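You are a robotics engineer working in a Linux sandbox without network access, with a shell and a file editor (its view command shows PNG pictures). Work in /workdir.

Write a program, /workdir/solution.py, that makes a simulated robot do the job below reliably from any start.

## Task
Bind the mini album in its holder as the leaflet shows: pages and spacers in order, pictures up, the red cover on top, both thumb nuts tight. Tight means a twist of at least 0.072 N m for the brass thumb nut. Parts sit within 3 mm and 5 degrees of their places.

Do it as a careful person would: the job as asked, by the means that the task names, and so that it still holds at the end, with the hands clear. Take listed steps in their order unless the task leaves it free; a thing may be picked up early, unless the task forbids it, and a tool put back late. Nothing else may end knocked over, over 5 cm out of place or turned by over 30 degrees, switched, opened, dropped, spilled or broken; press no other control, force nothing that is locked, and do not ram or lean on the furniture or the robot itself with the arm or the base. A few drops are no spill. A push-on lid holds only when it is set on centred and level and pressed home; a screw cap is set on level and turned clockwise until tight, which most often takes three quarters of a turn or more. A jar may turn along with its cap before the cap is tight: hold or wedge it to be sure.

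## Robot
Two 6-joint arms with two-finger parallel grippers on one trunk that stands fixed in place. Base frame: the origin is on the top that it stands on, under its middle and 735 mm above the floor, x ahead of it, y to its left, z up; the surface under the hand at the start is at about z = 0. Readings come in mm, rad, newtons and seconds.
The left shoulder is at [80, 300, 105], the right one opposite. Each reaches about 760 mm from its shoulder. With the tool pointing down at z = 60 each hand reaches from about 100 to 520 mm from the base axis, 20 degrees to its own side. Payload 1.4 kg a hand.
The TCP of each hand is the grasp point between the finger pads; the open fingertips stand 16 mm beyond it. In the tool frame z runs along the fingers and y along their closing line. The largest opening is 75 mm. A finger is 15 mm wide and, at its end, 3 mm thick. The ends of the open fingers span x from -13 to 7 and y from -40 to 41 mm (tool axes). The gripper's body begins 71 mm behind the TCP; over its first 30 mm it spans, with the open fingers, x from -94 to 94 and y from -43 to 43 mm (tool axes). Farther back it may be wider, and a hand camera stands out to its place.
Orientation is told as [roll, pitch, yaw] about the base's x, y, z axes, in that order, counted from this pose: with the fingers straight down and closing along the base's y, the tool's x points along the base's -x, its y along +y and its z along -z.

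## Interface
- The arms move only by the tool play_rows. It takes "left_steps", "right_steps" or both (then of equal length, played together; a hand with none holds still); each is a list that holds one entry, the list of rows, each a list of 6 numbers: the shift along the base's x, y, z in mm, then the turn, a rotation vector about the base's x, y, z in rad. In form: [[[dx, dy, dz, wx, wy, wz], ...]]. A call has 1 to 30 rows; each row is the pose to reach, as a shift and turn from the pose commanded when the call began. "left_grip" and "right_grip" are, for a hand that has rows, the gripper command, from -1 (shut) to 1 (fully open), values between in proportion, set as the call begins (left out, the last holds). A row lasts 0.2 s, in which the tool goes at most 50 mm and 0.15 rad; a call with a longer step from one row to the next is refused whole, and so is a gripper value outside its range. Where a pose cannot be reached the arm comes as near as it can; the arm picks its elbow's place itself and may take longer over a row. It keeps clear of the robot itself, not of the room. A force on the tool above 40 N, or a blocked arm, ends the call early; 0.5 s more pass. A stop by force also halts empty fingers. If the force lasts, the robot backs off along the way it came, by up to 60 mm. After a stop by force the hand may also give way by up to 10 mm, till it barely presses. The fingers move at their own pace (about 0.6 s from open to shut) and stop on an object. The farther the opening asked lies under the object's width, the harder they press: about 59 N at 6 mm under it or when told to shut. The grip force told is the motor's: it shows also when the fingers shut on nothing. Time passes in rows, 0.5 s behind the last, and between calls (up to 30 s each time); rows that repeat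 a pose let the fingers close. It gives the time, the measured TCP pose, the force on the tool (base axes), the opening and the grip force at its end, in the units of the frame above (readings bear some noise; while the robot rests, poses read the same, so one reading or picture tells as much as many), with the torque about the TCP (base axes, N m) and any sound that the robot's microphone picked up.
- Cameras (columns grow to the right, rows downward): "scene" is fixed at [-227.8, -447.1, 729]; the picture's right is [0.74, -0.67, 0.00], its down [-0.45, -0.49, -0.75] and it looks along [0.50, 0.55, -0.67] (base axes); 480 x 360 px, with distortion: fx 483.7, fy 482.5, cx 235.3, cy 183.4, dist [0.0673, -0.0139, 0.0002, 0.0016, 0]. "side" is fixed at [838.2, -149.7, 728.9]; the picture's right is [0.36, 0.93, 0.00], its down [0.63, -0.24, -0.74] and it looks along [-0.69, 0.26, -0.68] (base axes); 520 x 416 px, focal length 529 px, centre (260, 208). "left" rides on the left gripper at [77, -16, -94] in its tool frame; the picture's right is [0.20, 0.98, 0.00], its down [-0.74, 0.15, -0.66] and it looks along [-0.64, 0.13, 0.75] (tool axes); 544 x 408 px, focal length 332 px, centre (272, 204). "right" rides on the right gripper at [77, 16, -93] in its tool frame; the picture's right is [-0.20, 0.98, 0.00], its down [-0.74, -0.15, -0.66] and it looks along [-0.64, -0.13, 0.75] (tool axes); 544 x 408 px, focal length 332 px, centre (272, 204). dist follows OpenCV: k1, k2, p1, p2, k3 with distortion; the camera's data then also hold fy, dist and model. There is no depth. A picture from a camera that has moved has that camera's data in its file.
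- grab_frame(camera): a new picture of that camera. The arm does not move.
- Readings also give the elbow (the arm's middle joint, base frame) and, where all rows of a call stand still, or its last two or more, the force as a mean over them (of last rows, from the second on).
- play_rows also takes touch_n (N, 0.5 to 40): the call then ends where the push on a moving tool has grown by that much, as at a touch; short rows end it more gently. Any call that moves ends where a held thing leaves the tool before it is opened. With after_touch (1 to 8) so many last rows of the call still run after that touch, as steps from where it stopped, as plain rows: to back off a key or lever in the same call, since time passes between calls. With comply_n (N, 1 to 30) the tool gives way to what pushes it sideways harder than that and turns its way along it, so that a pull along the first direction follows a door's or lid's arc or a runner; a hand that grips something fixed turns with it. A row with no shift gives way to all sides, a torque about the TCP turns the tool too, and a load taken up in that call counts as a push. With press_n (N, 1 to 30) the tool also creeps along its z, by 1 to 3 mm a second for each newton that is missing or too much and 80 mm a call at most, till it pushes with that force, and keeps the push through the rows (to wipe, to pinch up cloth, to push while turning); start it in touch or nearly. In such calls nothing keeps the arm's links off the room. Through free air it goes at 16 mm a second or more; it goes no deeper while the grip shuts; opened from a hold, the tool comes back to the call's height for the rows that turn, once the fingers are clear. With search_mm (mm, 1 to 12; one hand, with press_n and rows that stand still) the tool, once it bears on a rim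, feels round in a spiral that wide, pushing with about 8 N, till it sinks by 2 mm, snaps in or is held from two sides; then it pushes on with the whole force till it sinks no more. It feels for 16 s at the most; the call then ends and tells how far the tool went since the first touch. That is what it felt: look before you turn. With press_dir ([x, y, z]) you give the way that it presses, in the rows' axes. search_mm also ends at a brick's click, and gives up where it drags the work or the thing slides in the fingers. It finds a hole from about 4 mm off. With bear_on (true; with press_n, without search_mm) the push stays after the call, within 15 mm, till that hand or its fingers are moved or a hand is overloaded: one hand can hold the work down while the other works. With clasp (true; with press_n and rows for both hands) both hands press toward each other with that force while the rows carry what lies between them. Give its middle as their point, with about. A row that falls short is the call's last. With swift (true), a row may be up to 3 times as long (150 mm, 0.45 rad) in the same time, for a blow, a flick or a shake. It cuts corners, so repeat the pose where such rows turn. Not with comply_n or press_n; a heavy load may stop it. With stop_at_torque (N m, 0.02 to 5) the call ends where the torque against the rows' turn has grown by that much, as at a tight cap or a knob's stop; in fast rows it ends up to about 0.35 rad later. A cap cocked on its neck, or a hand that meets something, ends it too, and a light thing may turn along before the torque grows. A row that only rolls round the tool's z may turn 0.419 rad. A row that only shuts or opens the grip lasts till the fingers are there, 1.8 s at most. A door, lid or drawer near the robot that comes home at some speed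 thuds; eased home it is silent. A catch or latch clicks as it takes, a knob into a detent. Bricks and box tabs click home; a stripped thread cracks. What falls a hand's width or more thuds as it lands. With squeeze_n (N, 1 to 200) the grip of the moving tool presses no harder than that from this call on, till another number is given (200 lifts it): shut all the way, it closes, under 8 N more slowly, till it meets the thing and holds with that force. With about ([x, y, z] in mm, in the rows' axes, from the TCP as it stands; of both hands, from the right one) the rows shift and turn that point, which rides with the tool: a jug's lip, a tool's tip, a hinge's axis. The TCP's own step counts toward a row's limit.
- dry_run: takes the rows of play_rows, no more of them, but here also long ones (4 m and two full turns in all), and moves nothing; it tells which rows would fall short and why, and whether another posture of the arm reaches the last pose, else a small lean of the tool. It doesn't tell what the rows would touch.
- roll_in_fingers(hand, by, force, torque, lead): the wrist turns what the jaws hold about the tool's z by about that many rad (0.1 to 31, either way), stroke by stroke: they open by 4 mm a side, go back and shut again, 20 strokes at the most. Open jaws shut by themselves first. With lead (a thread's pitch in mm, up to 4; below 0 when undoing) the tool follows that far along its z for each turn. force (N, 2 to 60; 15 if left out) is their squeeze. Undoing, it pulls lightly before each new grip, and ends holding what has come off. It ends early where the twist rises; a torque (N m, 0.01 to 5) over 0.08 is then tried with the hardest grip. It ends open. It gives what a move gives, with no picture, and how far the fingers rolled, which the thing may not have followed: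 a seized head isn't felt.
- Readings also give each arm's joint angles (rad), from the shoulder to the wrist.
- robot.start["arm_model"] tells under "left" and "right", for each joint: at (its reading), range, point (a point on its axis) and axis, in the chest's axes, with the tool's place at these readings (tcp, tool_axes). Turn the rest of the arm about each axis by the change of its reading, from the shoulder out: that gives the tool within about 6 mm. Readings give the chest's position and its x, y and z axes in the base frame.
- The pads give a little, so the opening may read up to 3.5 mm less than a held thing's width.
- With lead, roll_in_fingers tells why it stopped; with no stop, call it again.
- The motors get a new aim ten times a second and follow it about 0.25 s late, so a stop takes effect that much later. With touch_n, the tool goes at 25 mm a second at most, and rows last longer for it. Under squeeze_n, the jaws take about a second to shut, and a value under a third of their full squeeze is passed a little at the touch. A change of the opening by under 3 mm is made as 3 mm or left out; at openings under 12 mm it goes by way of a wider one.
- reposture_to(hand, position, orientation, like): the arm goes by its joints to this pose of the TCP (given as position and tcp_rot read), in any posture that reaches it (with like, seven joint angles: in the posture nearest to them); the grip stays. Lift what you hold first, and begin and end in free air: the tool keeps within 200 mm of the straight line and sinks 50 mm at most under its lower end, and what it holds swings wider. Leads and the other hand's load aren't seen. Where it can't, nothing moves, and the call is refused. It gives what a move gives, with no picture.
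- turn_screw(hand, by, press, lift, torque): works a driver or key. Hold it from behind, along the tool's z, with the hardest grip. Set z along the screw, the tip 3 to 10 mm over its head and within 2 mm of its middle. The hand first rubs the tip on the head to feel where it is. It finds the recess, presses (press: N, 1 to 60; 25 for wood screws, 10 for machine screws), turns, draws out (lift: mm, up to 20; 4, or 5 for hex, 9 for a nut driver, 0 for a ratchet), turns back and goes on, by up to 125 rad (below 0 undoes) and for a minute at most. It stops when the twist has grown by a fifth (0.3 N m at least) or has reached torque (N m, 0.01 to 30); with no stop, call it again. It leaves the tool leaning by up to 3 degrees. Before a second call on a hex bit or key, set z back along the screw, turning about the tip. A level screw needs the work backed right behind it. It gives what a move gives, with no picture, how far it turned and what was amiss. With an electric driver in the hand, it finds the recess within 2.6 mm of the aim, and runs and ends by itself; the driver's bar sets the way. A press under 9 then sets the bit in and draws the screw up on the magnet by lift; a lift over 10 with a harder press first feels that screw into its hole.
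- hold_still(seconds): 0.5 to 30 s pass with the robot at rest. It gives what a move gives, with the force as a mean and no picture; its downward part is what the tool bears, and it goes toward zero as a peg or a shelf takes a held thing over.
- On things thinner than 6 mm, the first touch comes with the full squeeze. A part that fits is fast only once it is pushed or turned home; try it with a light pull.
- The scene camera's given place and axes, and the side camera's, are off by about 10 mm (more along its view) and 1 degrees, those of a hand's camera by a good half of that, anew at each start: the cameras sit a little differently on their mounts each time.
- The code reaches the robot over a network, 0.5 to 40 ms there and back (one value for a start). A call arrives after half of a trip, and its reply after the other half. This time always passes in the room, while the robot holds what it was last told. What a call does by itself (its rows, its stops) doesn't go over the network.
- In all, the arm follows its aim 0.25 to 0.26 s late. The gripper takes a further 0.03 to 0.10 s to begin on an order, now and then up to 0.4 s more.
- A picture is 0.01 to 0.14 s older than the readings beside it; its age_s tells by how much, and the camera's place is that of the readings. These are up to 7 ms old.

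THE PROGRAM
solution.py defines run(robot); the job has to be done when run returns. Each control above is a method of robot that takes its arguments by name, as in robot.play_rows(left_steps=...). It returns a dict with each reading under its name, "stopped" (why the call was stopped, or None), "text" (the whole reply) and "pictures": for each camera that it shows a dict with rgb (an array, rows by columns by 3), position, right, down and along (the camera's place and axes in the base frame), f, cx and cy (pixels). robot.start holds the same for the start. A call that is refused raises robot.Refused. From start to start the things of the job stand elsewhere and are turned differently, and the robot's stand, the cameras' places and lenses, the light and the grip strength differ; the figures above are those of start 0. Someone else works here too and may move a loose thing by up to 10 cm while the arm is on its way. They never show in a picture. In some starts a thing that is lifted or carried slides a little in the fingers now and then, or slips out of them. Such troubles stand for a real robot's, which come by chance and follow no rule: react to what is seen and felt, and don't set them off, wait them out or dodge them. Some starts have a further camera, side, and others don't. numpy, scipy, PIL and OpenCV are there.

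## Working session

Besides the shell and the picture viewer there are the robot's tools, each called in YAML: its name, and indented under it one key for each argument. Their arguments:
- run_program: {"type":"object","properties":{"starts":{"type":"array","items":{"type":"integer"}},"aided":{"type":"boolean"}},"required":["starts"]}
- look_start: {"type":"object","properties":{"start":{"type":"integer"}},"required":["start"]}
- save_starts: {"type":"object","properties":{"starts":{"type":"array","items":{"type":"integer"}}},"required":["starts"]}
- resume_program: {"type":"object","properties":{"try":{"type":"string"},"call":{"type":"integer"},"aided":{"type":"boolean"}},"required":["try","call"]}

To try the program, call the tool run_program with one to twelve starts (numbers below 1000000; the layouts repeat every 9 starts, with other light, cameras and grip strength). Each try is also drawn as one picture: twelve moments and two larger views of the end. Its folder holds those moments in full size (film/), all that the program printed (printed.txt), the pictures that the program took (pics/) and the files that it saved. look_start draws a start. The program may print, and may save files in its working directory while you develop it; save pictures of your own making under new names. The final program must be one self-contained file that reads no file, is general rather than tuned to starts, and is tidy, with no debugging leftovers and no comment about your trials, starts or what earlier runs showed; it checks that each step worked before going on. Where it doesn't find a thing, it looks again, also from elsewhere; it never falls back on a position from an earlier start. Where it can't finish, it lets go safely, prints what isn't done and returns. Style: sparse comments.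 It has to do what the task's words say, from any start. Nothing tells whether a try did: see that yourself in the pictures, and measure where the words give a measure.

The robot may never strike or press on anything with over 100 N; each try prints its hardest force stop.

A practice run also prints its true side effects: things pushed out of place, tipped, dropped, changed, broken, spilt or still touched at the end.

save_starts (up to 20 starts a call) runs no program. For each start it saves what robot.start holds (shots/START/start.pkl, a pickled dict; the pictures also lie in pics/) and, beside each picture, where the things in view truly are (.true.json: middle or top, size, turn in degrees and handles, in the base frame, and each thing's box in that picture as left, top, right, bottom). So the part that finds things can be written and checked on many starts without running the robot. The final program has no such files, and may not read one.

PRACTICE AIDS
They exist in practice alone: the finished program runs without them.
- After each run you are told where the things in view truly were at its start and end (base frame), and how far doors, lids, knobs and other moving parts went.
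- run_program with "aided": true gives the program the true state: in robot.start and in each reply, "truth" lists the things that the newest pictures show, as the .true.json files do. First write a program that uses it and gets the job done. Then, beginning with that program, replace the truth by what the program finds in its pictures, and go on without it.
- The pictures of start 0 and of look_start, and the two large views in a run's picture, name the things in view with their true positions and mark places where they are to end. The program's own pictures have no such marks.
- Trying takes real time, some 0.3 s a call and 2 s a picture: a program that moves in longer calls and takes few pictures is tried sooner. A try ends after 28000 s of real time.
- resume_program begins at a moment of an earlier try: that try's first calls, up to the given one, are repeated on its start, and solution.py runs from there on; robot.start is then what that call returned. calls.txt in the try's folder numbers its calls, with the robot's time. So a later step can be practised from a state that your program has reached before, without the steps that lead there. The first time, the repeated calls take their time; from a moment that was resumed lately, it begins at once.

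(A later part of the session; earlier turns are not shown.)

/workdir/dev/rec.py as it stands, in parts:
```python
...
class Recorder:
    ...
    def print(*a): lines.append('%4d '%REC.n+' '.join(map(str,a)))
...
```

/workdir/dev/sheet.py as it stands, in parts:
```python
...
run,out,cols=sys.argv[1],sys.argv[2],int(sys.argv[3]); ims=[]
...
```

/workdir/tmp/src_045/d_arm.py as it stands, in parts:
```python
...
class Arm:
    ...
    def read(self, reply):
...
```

run_program:
  starts: [216,217,218,219,220,221]

```text
start 216: the program ran to its end; ended at 1182 s after 776 calls; force stops 0; side effects: none; picture: runs/046_start216/film.png
truly, at the start (base frame, mm): blue album page middle [227.0, -127.0, 12.0], turned -79.0 degrees; chipboard spacer middle [344.0, 234.0, 11.0], turned -1.0 degrees; yellow album page middle [203.0, 377.0, 12.0], turned -85.0 degrees; chipboard spacer middle [346.0, -73.0, 11.0], turned 4.0 degrees; pink album page middle [210.0, -41.0, 12.0], turned -79.0 degrees; chipboard spacer middle [390.0, 233.0, 11.0], turned -1.0 degrees; green album page middle [218.0, 202.0, 12.0], turned -85.0 degrees; chipboard spacer middle [392.0, -70.0, 11.0], turned 4.0 degrees; white title page middle [210.0, 289.0, 11.0], turned -85.0 degrees; album front cover middle [244.0, -214.0, 11.0], turned -79.0 degrees; brass thumb nut middle [369.0, 99.0, 6.0], turned -97.0 degrees; brass thumb nut middle [396.0, 29.0, 6.0], turned -103.0 degrees; spacer rest middle [367.0, 233.0, 5.0], turned -1.0 degrees; album leaflet middle [538.0, 226.0, 133.0], turned -92.0 degrees; letter t type block middle [549.0, -223.0, 12.0], turned 3.0 degrees; wood furniture strip middle [492.0, -155.0, 6.0], turned 90.0 degrees
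truly, at the end (base frame, mm): blue album page middle [242.0, 85.0, 20.0], turned -91.0 degrees; chipboard spacer middle [241.0, 106.0, 39.0], turned 89.0 degrees; yellow album page middle [242.0, 85.0, 26.0], turned -91.0 degrees; chipboard spacer middle [243.0, 106.0, 21.0], turned -91.0 degrees; pink album page middle [242.0, 84.0, 32.0], turned -90.0 degrees; chipboard spacer middle [242.0, 106.0, 33.0], turned 89.0 degrees; green album page middle [242.0, 84.0, 38.0], turned -90.0 degrees; chipboard spacer middle [243.0, 106.0, 27.0], turned -91.0 degrees; white title page middle [241.0, 85.0, 42.0], turned -90.0 degrees; album front cover middle [242.0, 85.0, 45.0], turned -90.0 degrees; brass thumb nut middle [282.0, 106.0, 52.0], turned -142.0 degrees; brass thumb nut middle [202.0, 106.0, 52.0], turned -76.0 degrees; page rest middle [210.0, 289.0, 5.0], turned -85.0 degrees; spacer rest middle [367.0, 233.0, 5.0], turned -1.0 degrees; page rest middle [227.0, -127.0, 5.0], turned -79.0 degrees; album leaflet middle [538.0, 226.0, 133.0], turned -92.0 degrees
A thumb nut is down and was twisted with about 0.14 N m.
A thumb nut is down and was twisted with about 0.17 N m.
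The album is bound and both thumb nuts are tight.

start 217: the program ran to its end; ended at 1166 s after 782 calls; force stops 0; side effects: none; picture: runs/046_start217/film.png
truly, at the start (base frame, mm): blue album page middle [219.0, -160.0, 12.0], turned -85.0 degrees; chipboard spacer middle [322.0, 212.0, 11.0], turned 0.0 degrees; yellow album page middle [236.0, 379.0, 12.0], turned -107.0 degrees; chipboard spacer middle [344.0, -111.0, 11.0], turned 23.0 degrees; pink album page middle [211.0, -73.0, 12.0], turned -85.0 degrees; chipboard spacer middle [368.0, 212.0, 11.0], turned 0.0 degrees; green album page middle [186.0, 210.0, 12.0], turned -107.0 degrees; chipboard spacer middle [386.0, -93.0, 11.0], turned 23.0 degrees; white title page middle [211.0, 294.0, 11.0], turned -107.0 degrees; album front cover middle [227.0, -248.0, 11.0], turned -85.0 degrees; brass thumb nut middle [357.0, 114.0, 6.0], turned -93.0 degrees; brass thumb nut middle [361.0, 21.0, 6.0], turned -88.0 degrees; album leaflet middle [521.0, 230.0, 133.0], turned -86.0 degrees; spacer rest middle [345.0, 212.0, 5.0], turned 0.0 degrees; letter t type block middle [549.0, -223.0, 12.0], turned 3.0 degrees; wood furniture strip middle [492.0, -155.0, 6.0], turned 90.0 degrees
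truly, at the end (base frame, mm): blue album page middle [242.0, 85.0, 20.0], turned -91.0 degrees; chipboard spacer middle [242.0, 105.0, 21.0], turned 89.0 degrees; yellow album page middle [241.0, 84.0, 26.0], turned -91.0 degrees; chipboard spacer middle [241.0, 105.0, 33.0], turned -91.0 degrees; pink album page middle [242.0, 84.0, 32.0], turned -91.0 degrees; chipboard spacer middle [242.0, 106.0, 27.0], turned 89.0 degrees; green album page middle [242.0, 85.0, 38.0], turned -91.0 degrees; chipboard spacer middle [241.0, 106.0, 39.0], turned 89.0 degrees; white title page middle [241.0, 86.0, 42.0], turned -91.0 degrees; album front cover middle [241.0, 84.0, 45.0], turned -91.0 degrees; brass thumb nut middle [282.0, 106.0, 52.0], turned -132.0 degrees; brass thumb nut middle [202.0, 106.0, 52.0], turned 122.0 degrees; page rest middle [211.0, 294.0, 5.0], turned -107.0 degrees; spacer rest middle [345.0, 212.0, 5.0], turned 0.0 degrees; page rest middle [219.0, -160.0, 5.0], turned -85.0 degrees; album leaflet middle [521.0, 230.0, 133.0], turned -86.0 degrees
A thumb nut is down and was twisted with about 0.18 N m.
A thumb nut is down and was twisted with about 0.13 N m.
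The album is bound and both thumb nuts are tight.

start 218: the program ran to its end; ended at 1161 s after 825 calls; force stops 0; side effects: none; picture: runs/046_start218/film.png
truly, at the start (base frame, mm): blue album page middle [164.0, -120.0, 12.0], turned -92.0 degrees; chipboard spacer middle [328.0, 215.0, 11.0], turned 11.0 degrees; yellow album page middle [218.0, 376.0, 12.0], turned -95.0 degrees; chipboard spacer middle [297.0, -86.0, 11.0], turned -25.0 degrees; pink album page middle [167.0, -32.0, 12.0], turned -92.0 degrees; chipboard spacer middle [373.0, 224.0, 11.0], turned 11.0 degrees; green album page middle [203.0, 201.0, 12.0], turned -95.0 degrees; chipboard spacer middle [339.0, -105.0, 11.0], turned -25.0 degrees; white title page middle [210.0, 288.0, 11.0], turned -95.0 degrees; album front cover middle [161.0, -208.0, 11.0], turned -92.0 degrees; brass thumb nut middle [352.0, 104.0, 6.0], turned -81.0 degrees; brass thumb nut middle [300.0, 14.0, 6.0], turned -84.0 degrees; spacer rest middle [350.0, 219.0, 5.0], turned 11.0 degrees; album leaflet middle [520.0, 190.0, 133.0], turned -93.0 degrees; letter t type block middle [549.0, -223.0, 12.0], turned 3.0 degrees; wood furniture strip middle [492.0, -155.0, 6.0], turned 90.0 degrees
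truly, at the end (base frame, mm): blue album page middle [242.0, 85.0, 20.0], turned -91.0 degrees; chipboard spacer middle [242.0, 105.0, 21.0], turned 90.0 degrees; yellow album page middle [242.0, 85.0, 26.0], turned -90.0 degrees; chipboard spacer middle [242.0, 106.0, 27.0], turned -91.0 degrees; pink album page middle [242.0, 85.0, 32.0], turned -90.0 degrees; chipboard spacer middle [242.0, 106.0, 33.0], turned 90.0 degrees; green album page middle [242.0, 85.0, 38.0], turned -90.0 degrees; chipboard spacer middle [242.0, 106.0, 39.0], turned -90.0 degrees; white title page middle [242.0, 85.0, 42.0], turned -90.0 degrees; album front cover middle [242.0, 85.0, 45.0], turned -90.0 degrees; brass thumb nut middle [282.0, 106.0, 52.0], turned 77.0 degrees; brass thumb nut middle [202.0, 106.0, 52.0], turned -56.0 degrees; page rest middle [210.0, 288.0, 5.0], turned -95.0 degrees; spacer rest middle [350.0, 219.0, 5.0], turned 11.0 degrees; spacer rest middle [318.0, -95.0, 5.0], turned -25.0 degrees; page rest middle [164.0, -120.0, 5.0], turned -92.0 degrees
A thumb nut is down and was twisted with about 0.13 N m.
A thumb nut is down and was twisted with about 0.21 N m.
The album is bound and both thumb nuts are tight.

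start 219: the program ran to its end; ended at 1190 s after 831 calls; force stops 0; side effects: none; picture: runs/046_start219/film.png
truly, at the start (base frame, mm): blue album page middle [194.0, -112.0, 12.0], turned -116.0 degrees; chipboard spacer middle [387.0, 240.0, 11.0], turned 6.0 degrees; yellow album page middle [246.0, 392.0, 12.0], turned -106.0 degrees; chipboard spacer middle [374.0, -68.0, 11.0], turned 28.0 degrees; pink album page middle [232.0, -33.0, 12.0], turned -116.0 degrees; chipboard spacer middle [433.0, 245.0, 11.0], turned 6.0 degrees; green album page middle [199.0, 223.0, 12.0], turned -106.0 degrees; chipboard spacer middle [415.0, -46.0, 11.0], turned 28.0 degrees; white title page middle [223.0, 307.0, 11.0], turned -106.0 degrees; album front cover middle [155.0, -191.0, 11.0], turned -116.0 degrees; brass thumb nut middle [435.0, 148.0, 6.0], turned -93.0 degrees; brass thumb nut middle [399.0, 72.0, 6.0], turned -88.0 degrees; spacer rest middle [410.0, 243.0, 5.0], turned 6.0 degrees; album leaflet middle [572.0, 192.0, 133.0], turned -88.0 degrees; page rest middle [223.0, 307.0, 5.0], turned -106.0 degrees; wood furniture strip middle [542.0, -155.0, 6.0], turned 90.0 degrees
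truly, at the end (base frame, mm): blue album page middle [292.0, 85.0, 20.0], turned -91.0 degrees; chipboard spacer middle [292.0, 106.0, 21.0], turned 90.0 degrees; yellow album page middle [292.0, 85.0, 26.0], turned -91.0 degrees; chipboard spacer middle [292.0, 106.0, 33.0], turned 89.0 degrees; pink album page middle [291.0, 86.0, 32.0], turned -91.0 degrees; chipboard spacer middle [292.0, 106.0, 27.0], turned 89.0 degrees; green album page middle [291.0, 85.0, 38.0], turned -91.0 degrees; chipboard spacer middle [291.0, 106.0, 39.0], turned 89.0 degrees; white title page middle [291.0, 86.0, 42.0], turned -91.0 degrees; album front cover middle [292.0, 85.0, 45.0], turned -91.0 degrees; brass thumb nut middle [332.0, 106.0, 52.0], turned 46.0 degrees; brass thumb nut middle [252.0, 106.0, 52.0], turned 154.0 degrees; page rest middle [223.0, 307.0, 5.0], turned -106.0 degrees; spacer rest middle [410.0, 243.0, 5.0], turned 6.0 degrees; album back cover middle [292.0, 85.0, 35.0], turned -90.0 degrees; page rest middle [194.0, -112.0, 5.0], turned -116.0 degrees
The blue page has shifted in the fingers.
The yellow page has shifted in the fingers.
Setback: the spacer is not right in the fingers.
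A thumb nut is down and was twisted with about 0.14 N m.
A thumb nut is down and was twisted with about 0.17 N m.
The album is bound and both thumb nuts are tight.

start 220: the program ran to its end; ended at 1106 s after 728 calls; force stops 0; side effects: none; picture: runs/046_start220/film.png
truly, at the start (base frame, mm): blue album page middle [160.0, -124.0, 12.0], turned -88.0 degrees; chipboard spacer middle [320.0, 254.0, 11.0], turned -23.0 degrees; yellow album page middle [220.0, 377.0, 12.0], turned -103.0 degrees; chipboard spacer middle [384.0, -68.0, 11.0], turned 14.0 degrees; pink album page middle [157.0, -36.0, 12.0], turned -88.0 degrees; chipboard spacer middle [362.0, 236.0, 11.0], turned -23.0 degrees; green album page middle [180.0, 206.0, 12.0], turned -103.0 degrees; chipboard spacer middle [428.0, -57.0, 11.0], turned 14.0 degrees; white title page middle [200.0, 292.0, 11.0], turned -103.0 degrees; album front cover middle [162.0, -212.0, 11.0], turned -88.0 degrees; brass thumb nut middle [253.0, -17.0, 6.0], turned -123.0 degrees; brass thumb nut middle [332.0, -3.0, 6.0], turned -110.0 degrees; album leaflet middle [515.0, 341.0, 133.0], turned -90.0 degrees; spacer rest middle [341.0, 245.0, 5.0], turned -23.0 degrees; letter t type block middle [549.0, -223.0, 12.0], turned 3.0 degrees; wood furniture strip middle [492.0, -155.0, 6.0], turned 90.0 degrees
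truly, at the end (base frame, mm): blue album page middle [242.0, 85.0, 20.0], turned -91.0 degrees; chipboard spacer middle [242.0, 106.0, 21.0], turned -91.0 degrees; yellow album page middle [242.0, 84.0, 26.0], turned -91.0 degrees; chipboard spacer middle [242.0, 106.0, 33.0], turned -90.0 degrees; pink album page middle [242.0, 84.0, 32.0], turned -90.0 degrees; chipboard spacer middle [242.0, 106.0, 27.0], turned -90.0 degrees; green album page middle [242.0, 85.0, 38.0], turned -90.0 degrees; chipboard spacer middle [241.0, 105.0, 39.0], turned 90.0 degrees; white title page middle [241.0, 84.0, 42.0], turned -90.0 degrees; album front cover middle [242.0, 85.0, 45.0], turned -90.0 degrees; brass thumb nut middle [202.0, 106.0, 52.0], turned -98.0 degrees; brass thumb nut middle [282.0, 106.0, 52.0], turned -135.0 degrees; spacer rest middle [341.0, 245.0, 5.0], turned -23.0 degrees; page rest middle [200.0, 292.0, 5.0], turned -103.0 degrees; album leaflet middle [515.0, 341.0, 133.0], turned -90.0 degrees; page rest middle [160.0, -124.0, 5.0], turned -88.0 degrees
Setback: the right arm stopped short.
A thumb nut is down and was twisted with about 0.18 N m.
A thumb nut is down and was twisted with about 0.20 N m.
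The album is bound and both thumb nuts are tight.

start 221: the program ran to its end; ended at 1260 s after 858 calls; force stops 0; side effects: none; picture: runs/046_start221/film.png
truly, at the start (base frame, mm): blue album page middle [170.0, -140.0, 12.0], turned -83.0 degrees; chipboard spacer middle [324.0, 231.0, 11.0], turned -1.0 degrees; yellow album page middle [235.0, 403.0, 12.0], turned -95.0 degrees; chipboard spacer middle [322.0, -117.0, 11.0], turned 25.0 degrees; pink album page middle [159.0, -53.0, 12.0], turned -83.0 degrees; chipboard spacer middle [370.0, 230.0, 11.0], turned -1.0 degrees; green album page middle [219.0, 228.0, 12.0], turned -95.0 degrees; chipboard spacer middle [364.0, -97.0, 11.0], turned 25.0 degrees; white title page middle [227.0, 315.0, 11.0], turned -95.0 degrees; album front cover middle [181.0, -228.0, 11.0], turned -83.0 degrees; brass thumb nut middle [382.0, 125.0, 6.0], turned -65.0 degrees; brass thumb nut middle [358.0, 60.0, 6.0], turned -64.0 degrees; spacer rest middle [347.0, 231.0, 5.0], turned -1.0 degrees; album leaflet middle [524.0, 231.0, 133.0], turned -95.0 degrees; letter t type block middle [549.0, -223.0, 12.0], turned 3.0 degrees; page rest middle [227.0, 315.0, 5.0], turned -95.0 degrees
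truly, at the end (base frame, mm): blue album page middle [241.0, 86.0, 20.0], turned -90.0 degrees; chipboard spacer middle [242.0, 107.0, 21.0], turned 90.0 degrees; yellow album page middle [242.0, 85.0, 26.0], turned -90.0 degrees; chipboard spacer middle [242.0, 105.0, 33.0], turned -91.0 degrees; pink album page middle [242.0, 84.0, 32.0], turned -91.0 degrees; chipboard spacer middle [242.0, 105.0, 27.0], turned 89.0 degrees; green album page middle [241.0, 84.0, 38.0], turned -90.0 degrees; chipboard spacer middle [242.0, 106.0, 39.0], turned 90.0 degrees; white title page middle [241.0, 85.0, 42.0], turned -91.0 degrees; album front cover middle [241.0, 85.0, 45.0], turned -91.0 degrees; brass thumb nut middle [282.0, 106.0, 52.0], turned -111.0 degrees; brass thumb nut middle [202.0, 106.0, 52.0], turned -63.0 degrees; page rest middle [227.0, 315.0, 5.0], turned -95.0 degrees; spacer rest middle [347.0, 231.0, 5.0], turned -1.0 degrees; spacer rest middle [343.0, -107.0, 5.0], turned 25.0 degrees; album leaflet middle [524.0, 231.0, 133.0], turned -95.0 degrees
A thumb nut is down and was twisted with about 0.21 N m.
A thumb nut is down and was twisted with about 0.15 N m.
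The album is bound and both thumb nuts are tight.
```

```bash
cd /workdir && cmp solution.py tmp/solution_045.py && cmp solution.py runs/046_start221/solution.py && echo same; ls runs/046_start220 runs/046_start220/film; ls runs/046_start220/pics | head -8; ls runs/046_start220/pics | wc -l; grep -n "stopped short" -B14 -A4 solution.py; grep -n "is not right in the fingers" -B14 -A3 solution.py; python3 -c "
from PIL import Image
print(Image.open('runs/046_start220/film.png').size)"
```

```text
same
runs/046_start220:
calls.txt
film
film.png
pics
printed.txt
solution.py

runs/046_start220/film:
00_0s.png
01_42s.png
02_92s.png
03_142s.png
04_201s.png
05_277s.png
06_347s.png
07_479s.png
08_665s.png
09_824s.png
10_964s.png
11_1106s.png
000_left.json
000_left.png
000_right.json
000_right.png
000_scene.json
000_scene.png
000_side.json
000_side.png
392
619-                return False
620-        return True
621-
622-    def play(self, path, grip=None, **options):
623-        """Runs through the commanded poses."""
624-        if grip is not None:
625-            options[self.side + "_grip"] = float(np.clip(grip / 37.5 - 1, -1, 1))
626-        for first in range(0, len(path), 30):
627-            part = path[first:first + 30]
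628-            options[self.side + "_steps"] = [[diff(T, self.aim).tolist() for T in part]]
629-            self.reply = self.robot.play_rows(**options)
630-            self.read(self.reply)
631-            if self.reply["stopped"] or "out of reach" in self.reply["text"]:
632-                self.aim, self.aim_known = self.told, False
633:                raise Trouble(f"the {self.side} arm stopped short")
634-            self.aim = part[-1]
635-
636-    def renew_aim(self):
637-        """A stop leaves the commanded pose unknown; in free air, this sets it anew."""
1167-        if pierced:
1168-            shot = shot.without(expected, [box(4, 4, -THICK, 8, x, y) for x, y, _ in thing.holes], 0)
1169-            fit = shot.fit(thing, arm.hand @ part.held, SWINGING, (3, 2, 1.5, 1.5), expected)
1170-        else:
1171-            fit = shot.best_fit(thing, [arm.hand @ part.held], thing.in_grip, expected)
1172-        if fit.support < (0.6 if pierced else 0.8):
1173-            starts = [arm.hand @ pose(TIPS + (x, 0, z), turn((0, swing, 0))) @ pose(-TIPS) @ part.held
1174-                      for x in range(-9, 10, 3) for z in (0, 2) for swing in (-0.14, 0, 0.14)]
1175-            fits = [shot.fit(thing, T, thing.in_grip + thing.sliding) for T in starts]
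1176-            slid = max(fits, key=lambda f: f.support * f.visible)
1177-            if slid.support > fit.support + 0.12:
1178-                print(f"The {thing.name} has shifted in the fingers.")
1179-                fit, part.grasped = slid, inv(arm.hand) @ slid.T
1180-        if fit.support < 0.5 or not self.holds(arm):
1181:            raise Trouble(f"the {thing.name} is not right in the fingers")
1182-        part.held = inv(arm.hand) @ fit.T
1183-
1184-    def put_down(self, arm, part, T):
(1280, 1000)
```

View /workdir/runs/046_start220/film.png

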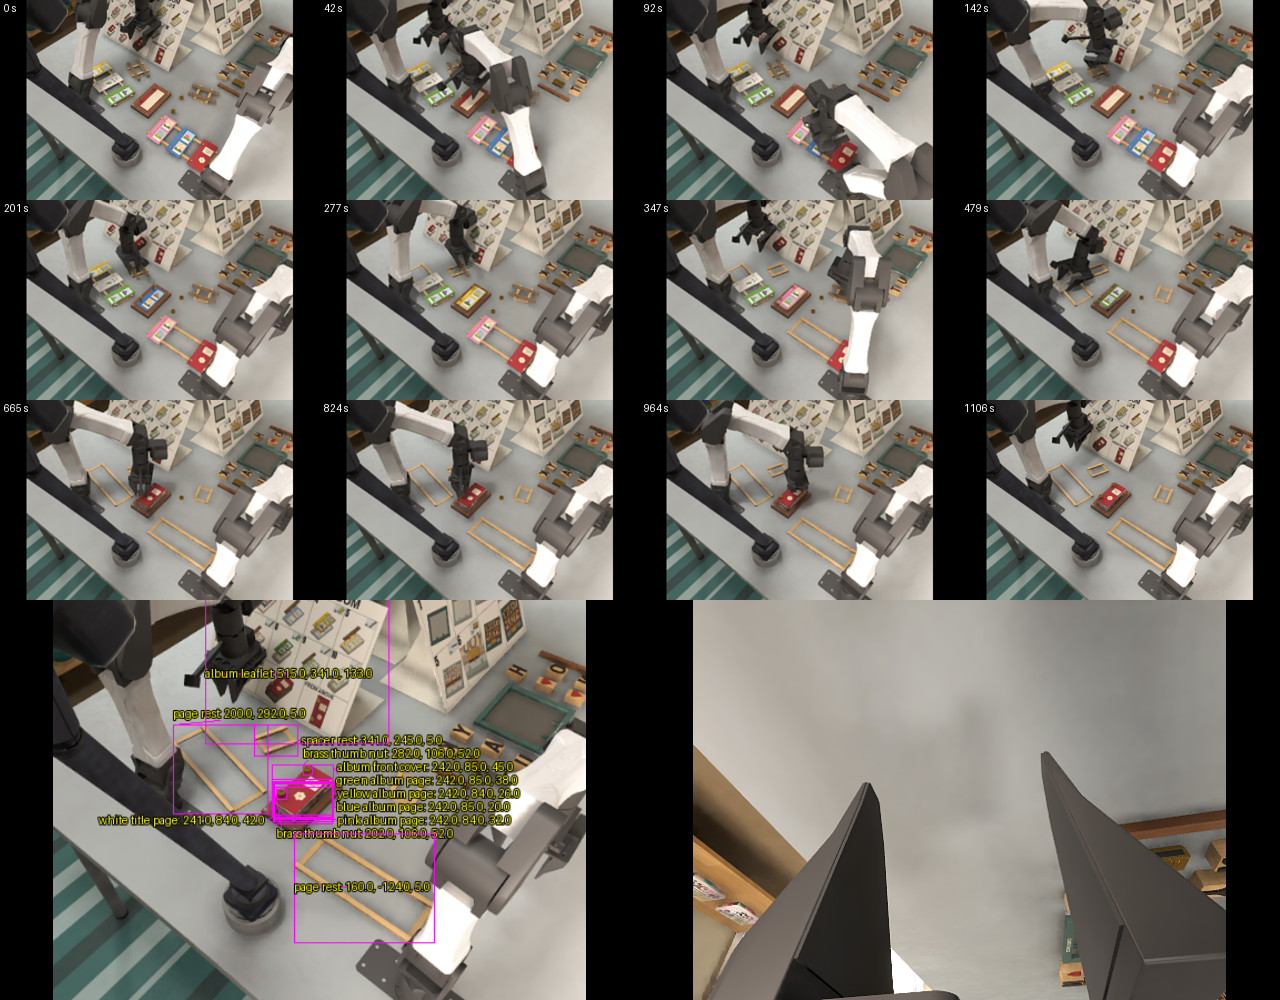

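```bash
cd /workdir && sed -n 636,652p solution.py && for r in 045_start213 045_start215 046_start220 046_start219 045_start214; do echo "== $r"; grep -n reposture runs/$r/calls.txt | tr '\n' ';'; echo; done
python3 - <<'E'
from PIL import Image, ImageDraw
import glob
runs=sorted(glob.glob('runs/045_start*')+glob.glob('runs/046_start*'))
ims=[]
for r in runs:
    f=sorted(glob.glob(r+'/film/11_*'))[0]
    im=Image.open(f).convert('RGB'); 
    w,h=im.size
    im=im.resize((400,300),Image.LANCZOS)
    ImageDraw.Draw(im).text((4,4),r[-3:],fill=(255,255,0))
    ims.append(im)
print(w,h)
S=Image.new('RGB',(1600,900))
for i,im in enumerate(ims): S.paste(im,((i%4)*400,(i//4)*300))
S.save('tmp/ends_last10.png')
E
ls runs/045_start215/pics | tail -60 | grep png | tr '\n' ' '; cat dev/sheet.py
```

```text
    def renew_aim(self):
        """A stop leaves the commanded pose unknown; in free air, this sets it anew."""
        goal = raised(self.told, 5)
        angles = Rotation.from_matrix(goal[:3, :3] @ DOWN).as_euler("xyz")
        self.read(self.robot.reposture_to(hand=self.side, position=goal[:3, 3].tolist(), orientation=angles.tolist(),
                                          like=list(self.reply[self.side + "_joint angles"])))
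        self.aim, self.aim_known = goal, True

    def within_range(self, q):
        return np.clip(q, self.chain.range[:, 0] + 0.015, self.chain.range[:, 1] - 0.015)

    def follow(self, joints, unhindered=True, **options):
        """Runs through these joint angles, leading each joint by its dead band."""
        q, lag, path = self.chain.inverse(self.told, self.q)[0], self.lag, []
        for target in joints:
            lag = np.clip(lag + 5 * (target - q), *self.band)
            path.append(self.chain.forward(self.within_range(target + lag))[0])
== 045_start213
573:573 638.2 s reposture_to;
== 045_start215
795:795 1140.9 s reposture_to;815:815 1173.1 s reposture_to;
== 046_start220
457:457 523.5 s reposture_to;
== 046_start219

== 045_start214

640 400
740_left.png 742_left.png 745_left.png 749_left.png 752_left.png 756_left.png 758_left.png 760_left.png 763_left.png 767_left.png 774_left.png 780_left.png 785_left.png 790_left.png 797_left.png 802_left.png 807_left.png 814_left.png 819_left.png 825_left.png 830_left.png 837_left.png 843_left.png 854_left.png 856_left.png 864_left.png 875_left.png 877_left.png 885_left.png 899_left.png import sys,glob,cv2,numpy as np,os
# sheet.py run out cols call1 call2 ...   (grab_frame call numbers; run:call switches the run)
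run,out,cols=sys.argv[1],sys.argv[2],int(sys.argv[3]); ims=[]
def table(r):
    calls=[int(l.split()[0]) for l in open('/workdir/runs/%s/calls.txt'%r) if 'grab_frame' in l]
    fs=sorted((f for f in glob.glob('/workdir/runs/%s/pics/*.png'%r) if not os.path.basename(f).startswith('000_')),key=lambda f:int(os.path.basename(f).split('_')[0]))
    assert len(calls)==len(fs),(len(calls),len(fs)); return dict(zip(calls,fs))
for n in sys.argv[4:]:
    if ':' in n: run,n=n.split(':')
    f=table(run)[int(n)]
    im=cv2.resize(cv2.imread(f),(408,306),interpolation=cv2.INTER_AREA); cv2.putText(im,run[-3:]+' call '+n+' '+f.split('/')[-1][:-4],(5,18),0,0.55,(0,255,255),2); ims.append(im)
while len(ims)%cols: ims.append(np.zeros_like(ims[0]))
cv2.imwrite(out,np.vstack([np.hstack(ims[i:i+cols]) for i in range(0,len(ims),cols)]))
```

View /workdir/tmp/ends_last10.png

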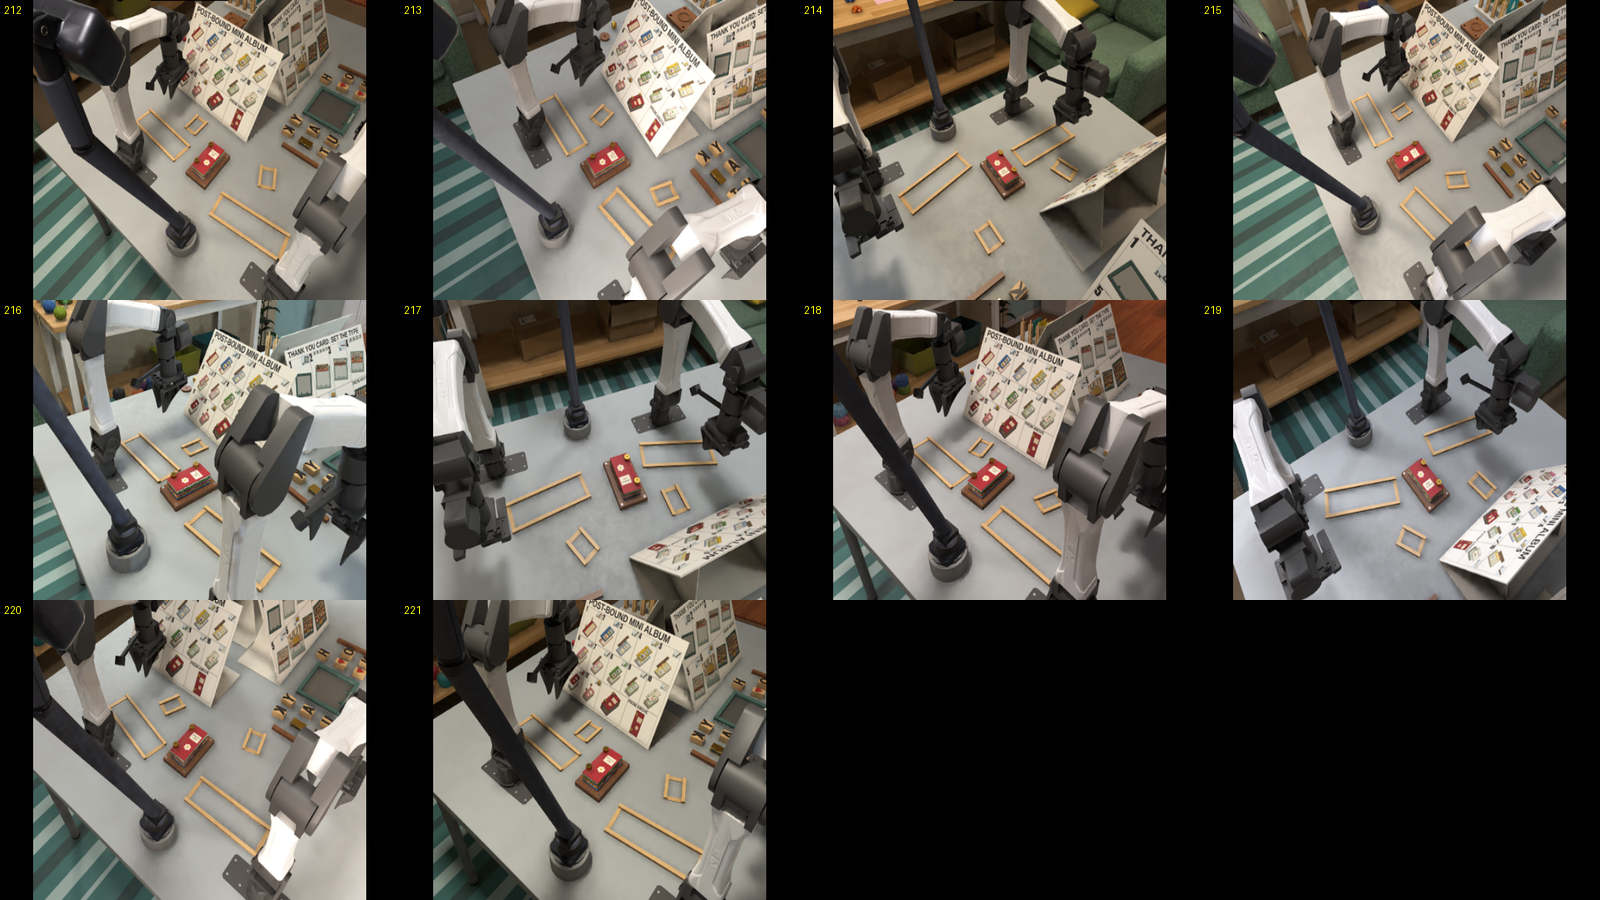

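```bash
cd /workdir && python3 - <<'E'
import subprocess
def grabs(r): return [int(l.split()[0]) for l in open(f'runs/{r}/calls.txt') if 'grab_frame' in l]
args=[]
for r,c in (('045_start213',573),('045_start215',795),('045_start215',815),('046_start220',457)):
    g=grabs(r); b=[x for x in g if x<c][-2:]; a=[x for x in g if x>c][:2]
    print(r,c,b,a)
    args+= [f'{r}:{x}' for x in b+a]
    L=open(f'runs/{r}/calls.txt').read().splitlines()
    print('   ',' | '.join(L[c-7:c+2]))
print(subprocess.run(['python3','dev/sheet.py','045_start213','tmp/stops.png','4']+args,capture_output=True,text=True).stderr[-400:])
E
```

```text
045_start213 573 [566, 568] [577, 581]
    567 629.9 s play_rows | 568 629.9 s grab_frame | 569 632.1 s play_rows | 570 633.7 s play_rows | 571 634.9 s play_rows | 572 637.4 s play_rows | 573 638.2 s reposture_to | 574 638.2 s dry_run | 575 638.3 s dry_run
045_start215 795 [780, 786] [797, 799]
    789 1133.0 s play_rows | 790 1134.3 s play_rows | 791 1135.7 s play_rows | 792 1137.5 s play_rows | 793 1138.7 s play_rows | 794 1140.2 s play_rows | 795 1140.9 s reposture_to | 796 1143.8 s play_rows | 797 1143.8 s grab_frame
045_start215 815 [799, 806] [817, 819]
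    809 1165.0 s play_rows | 810 1166.3 s play_rows | 811 1167.6 s play_rows | 812 1169.7 s play_rows | 813 1170.8 s play_rows | 814 1172.3 s play_rows | 815 1173.1 s reposture_to | 816 1176.0 s play_rows | 817 1176.0 s grab_frame
046_start220 457 [451, 453] [461, 465]
    451 516.8 s grab_frame | 452 518.5 s play_rows | 453 518.5 s grab_frame | 454 519.5 s play_rows | 455 520.5 s play_rows | 456 522.8 s play_rows | 457 523.5 s reposture_to | 458 523.5 s dry_run | 459 523.5 s dry_run
```

View /workdir/tmp/stops.png

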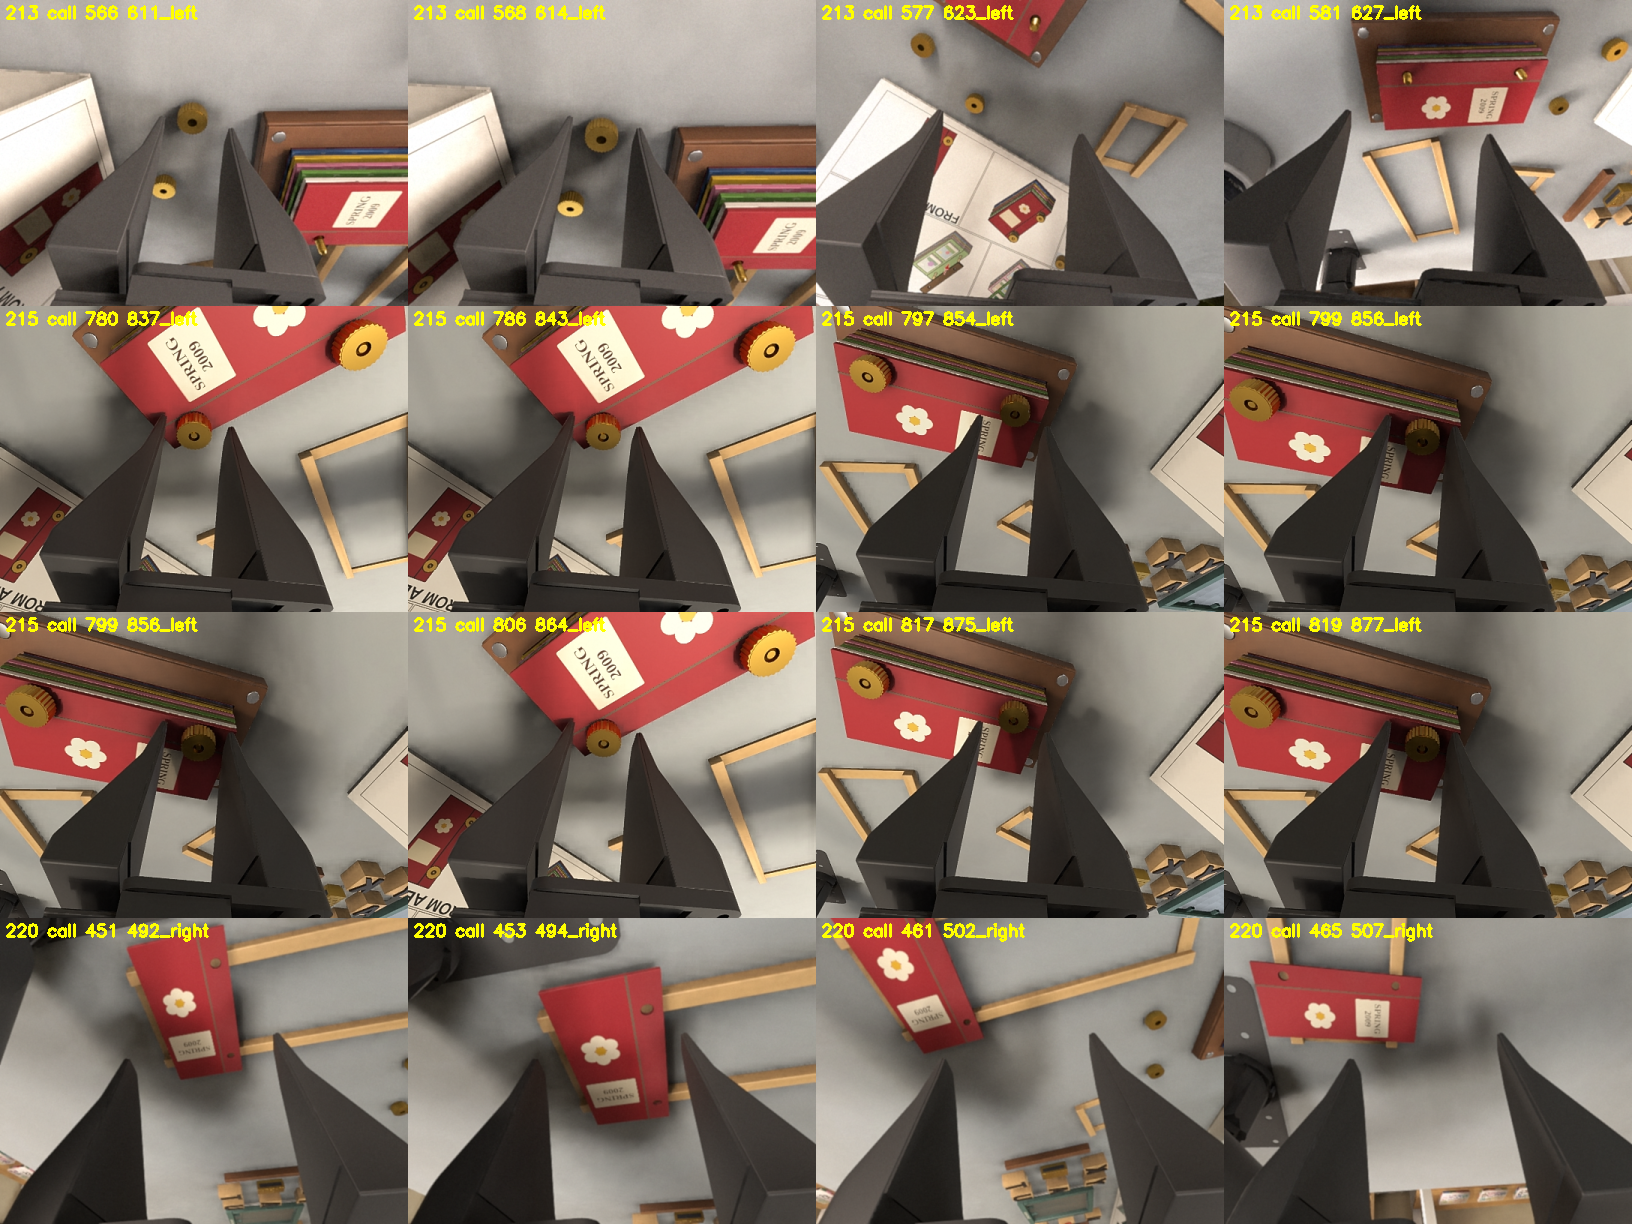

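```bash
cd /workdir && python3 - <<'E'
import glob,cv2,numpy as np,os
def table(r):
    L=[l.split() for l in open(f'runs/{r}/calls.txt') if 'grab_frame' in l]
    fs=sorted((f for f in glob.glob(f'runs/{r}/pics/*.png') if not os.path.basename(f).startswith('000_')),key=lambda f:int(os.path.basename(f).split('_')[0]))
    return [(int(l[0]),float(l[1]),f) for l,f in zip(L,fs)]
def sheet(r,sel,out,cols=8):
    ims=[]
    for c,t,f in sel:
        im=cv2.resize(cv2.imread(f),(224,168),interpolation=cv2.INTER_AREA); cv2.putText(im,f'{c} {t:.0f}s',(3,14),0,0.5,(0,255,255),2); ims.append(im)
    while len(ims)%cols: ims.append(np.zeros_like(ims[0]))
    cv2.imwrite(out,np.vstack([np.hstack(ims[i:i+cols]) for i in range(0,len(ims),cols)]))
T=table('045_start214'); print(len(T),T[-1][:2]); 
sel=[x for x in T if 100<x[1]<T[-1][1]-600]; sheet('',sel[::max(1,len(sel)//56+1)],'tmp/s214.png')
T=table('046_start219'); print(len(T),T[-1][:2])
sel=[x for x in T if 270<x[1]<580]; sheet('',sel[::max(1,len(sel)//56+1)],'tmp/s219.png')
E
```

```text
370 (1542, 1988.5)
212 (828, 1184.8)
```

View /workdir/tmp/s214.png

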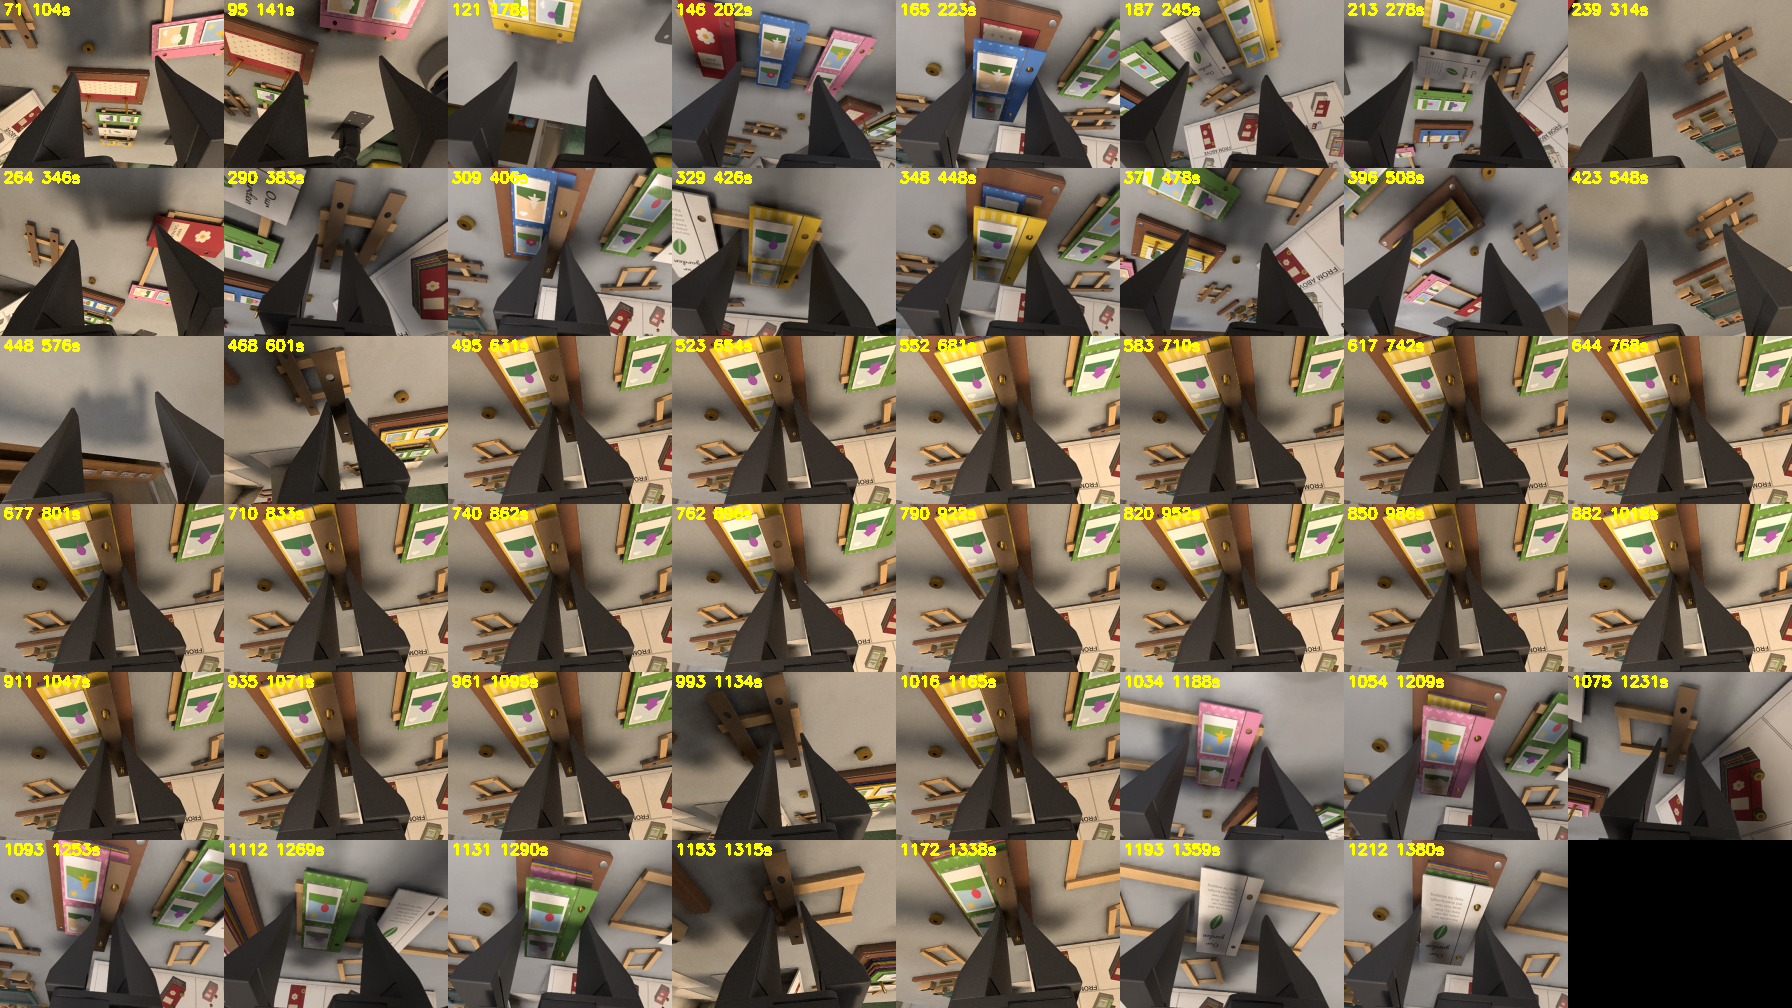

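View /workdir/tmp/s219.png

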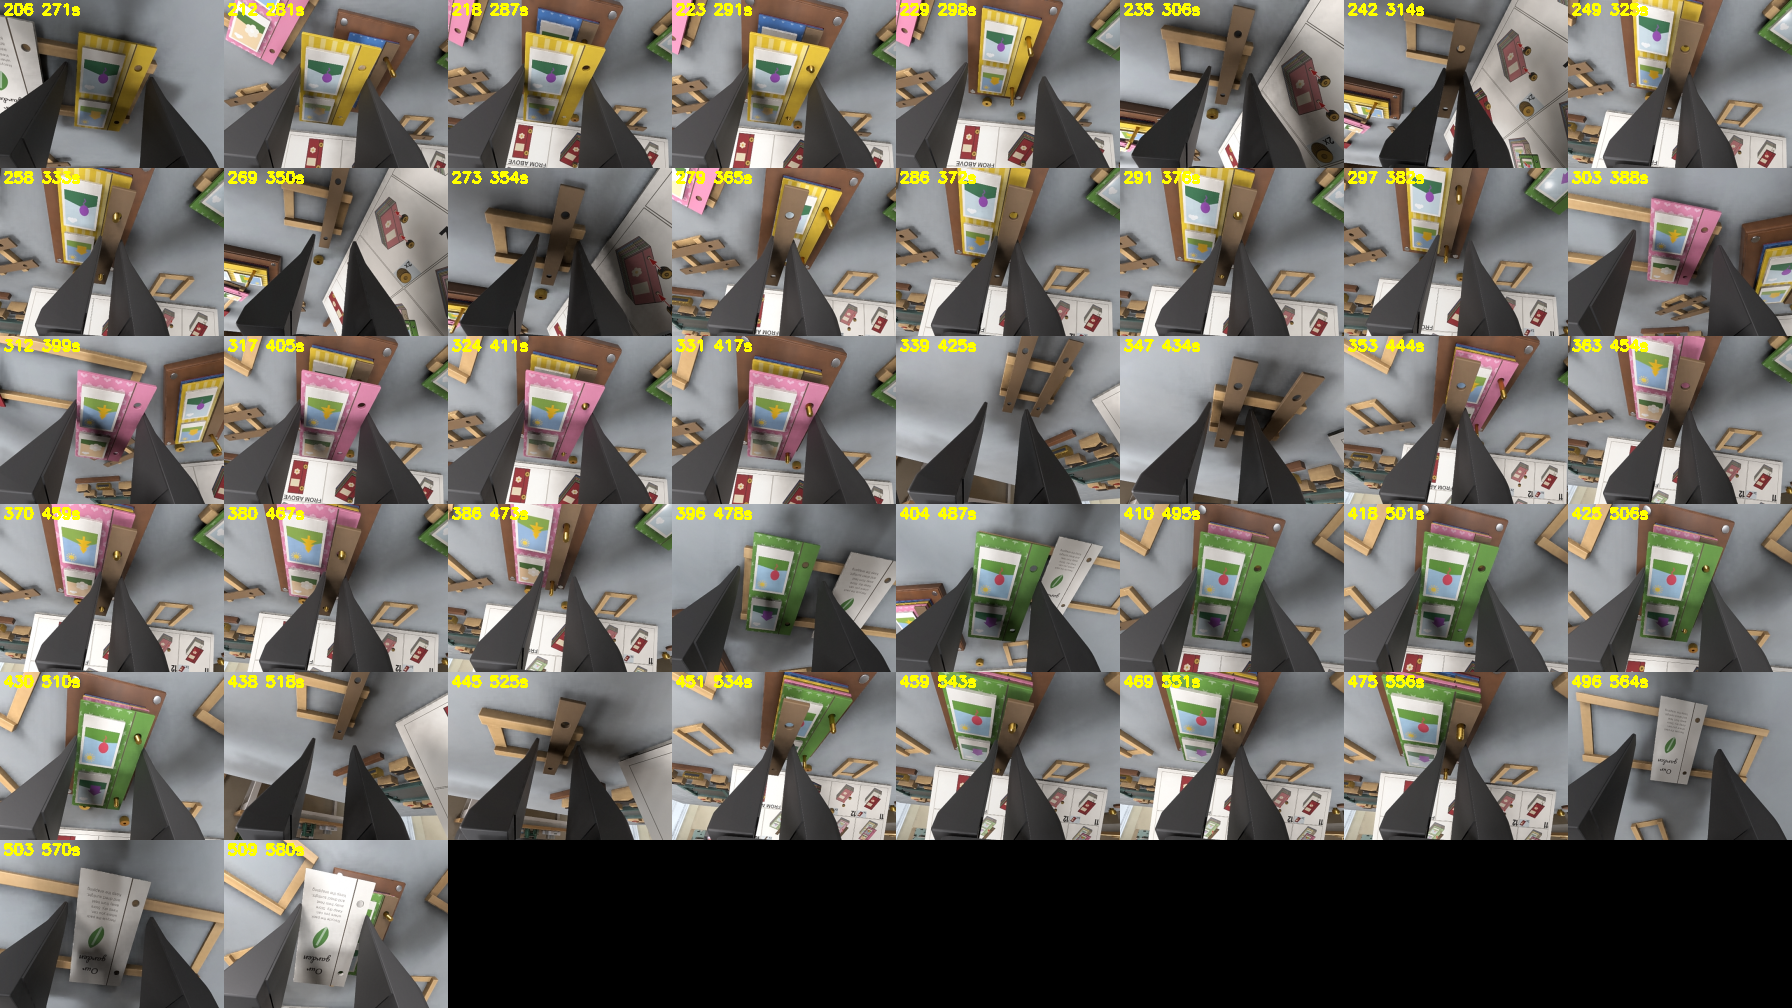

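```bash
cd /workdir && python3 -m py_compile solution.py && for r in runs/045_start* runs/046_start*; do cmp solution.py $r/solution.py || echo differs $r; done; grep -n -E "^(import|from) " solution.py; grep -n -i -E "DEV|\bopen\(|pickle|imread|imwrite|np\.load|truth|trial" solution.py; grep -n "^def run" solution.py; grep -h "twisted" runs/045_start*/printed.txt runs/046_start*/printed.txt | grep -o "0\.[0-9]*" | sort | sed -n '1p;$p'; grep -l "shifted" runs/045_start*/printed.txt runs/046_start*/printed.txt
```

```text
6:import contextlib
7:import math
9:import cv2
10:import numpy as np
11:from scipy.spatial.transform import Rotation
1586:def run(robot):
0.13
0.21
runs/045_start212/printed.txt
runs/045_start214/printed.txt
runs/046_start219/printed.txt
```

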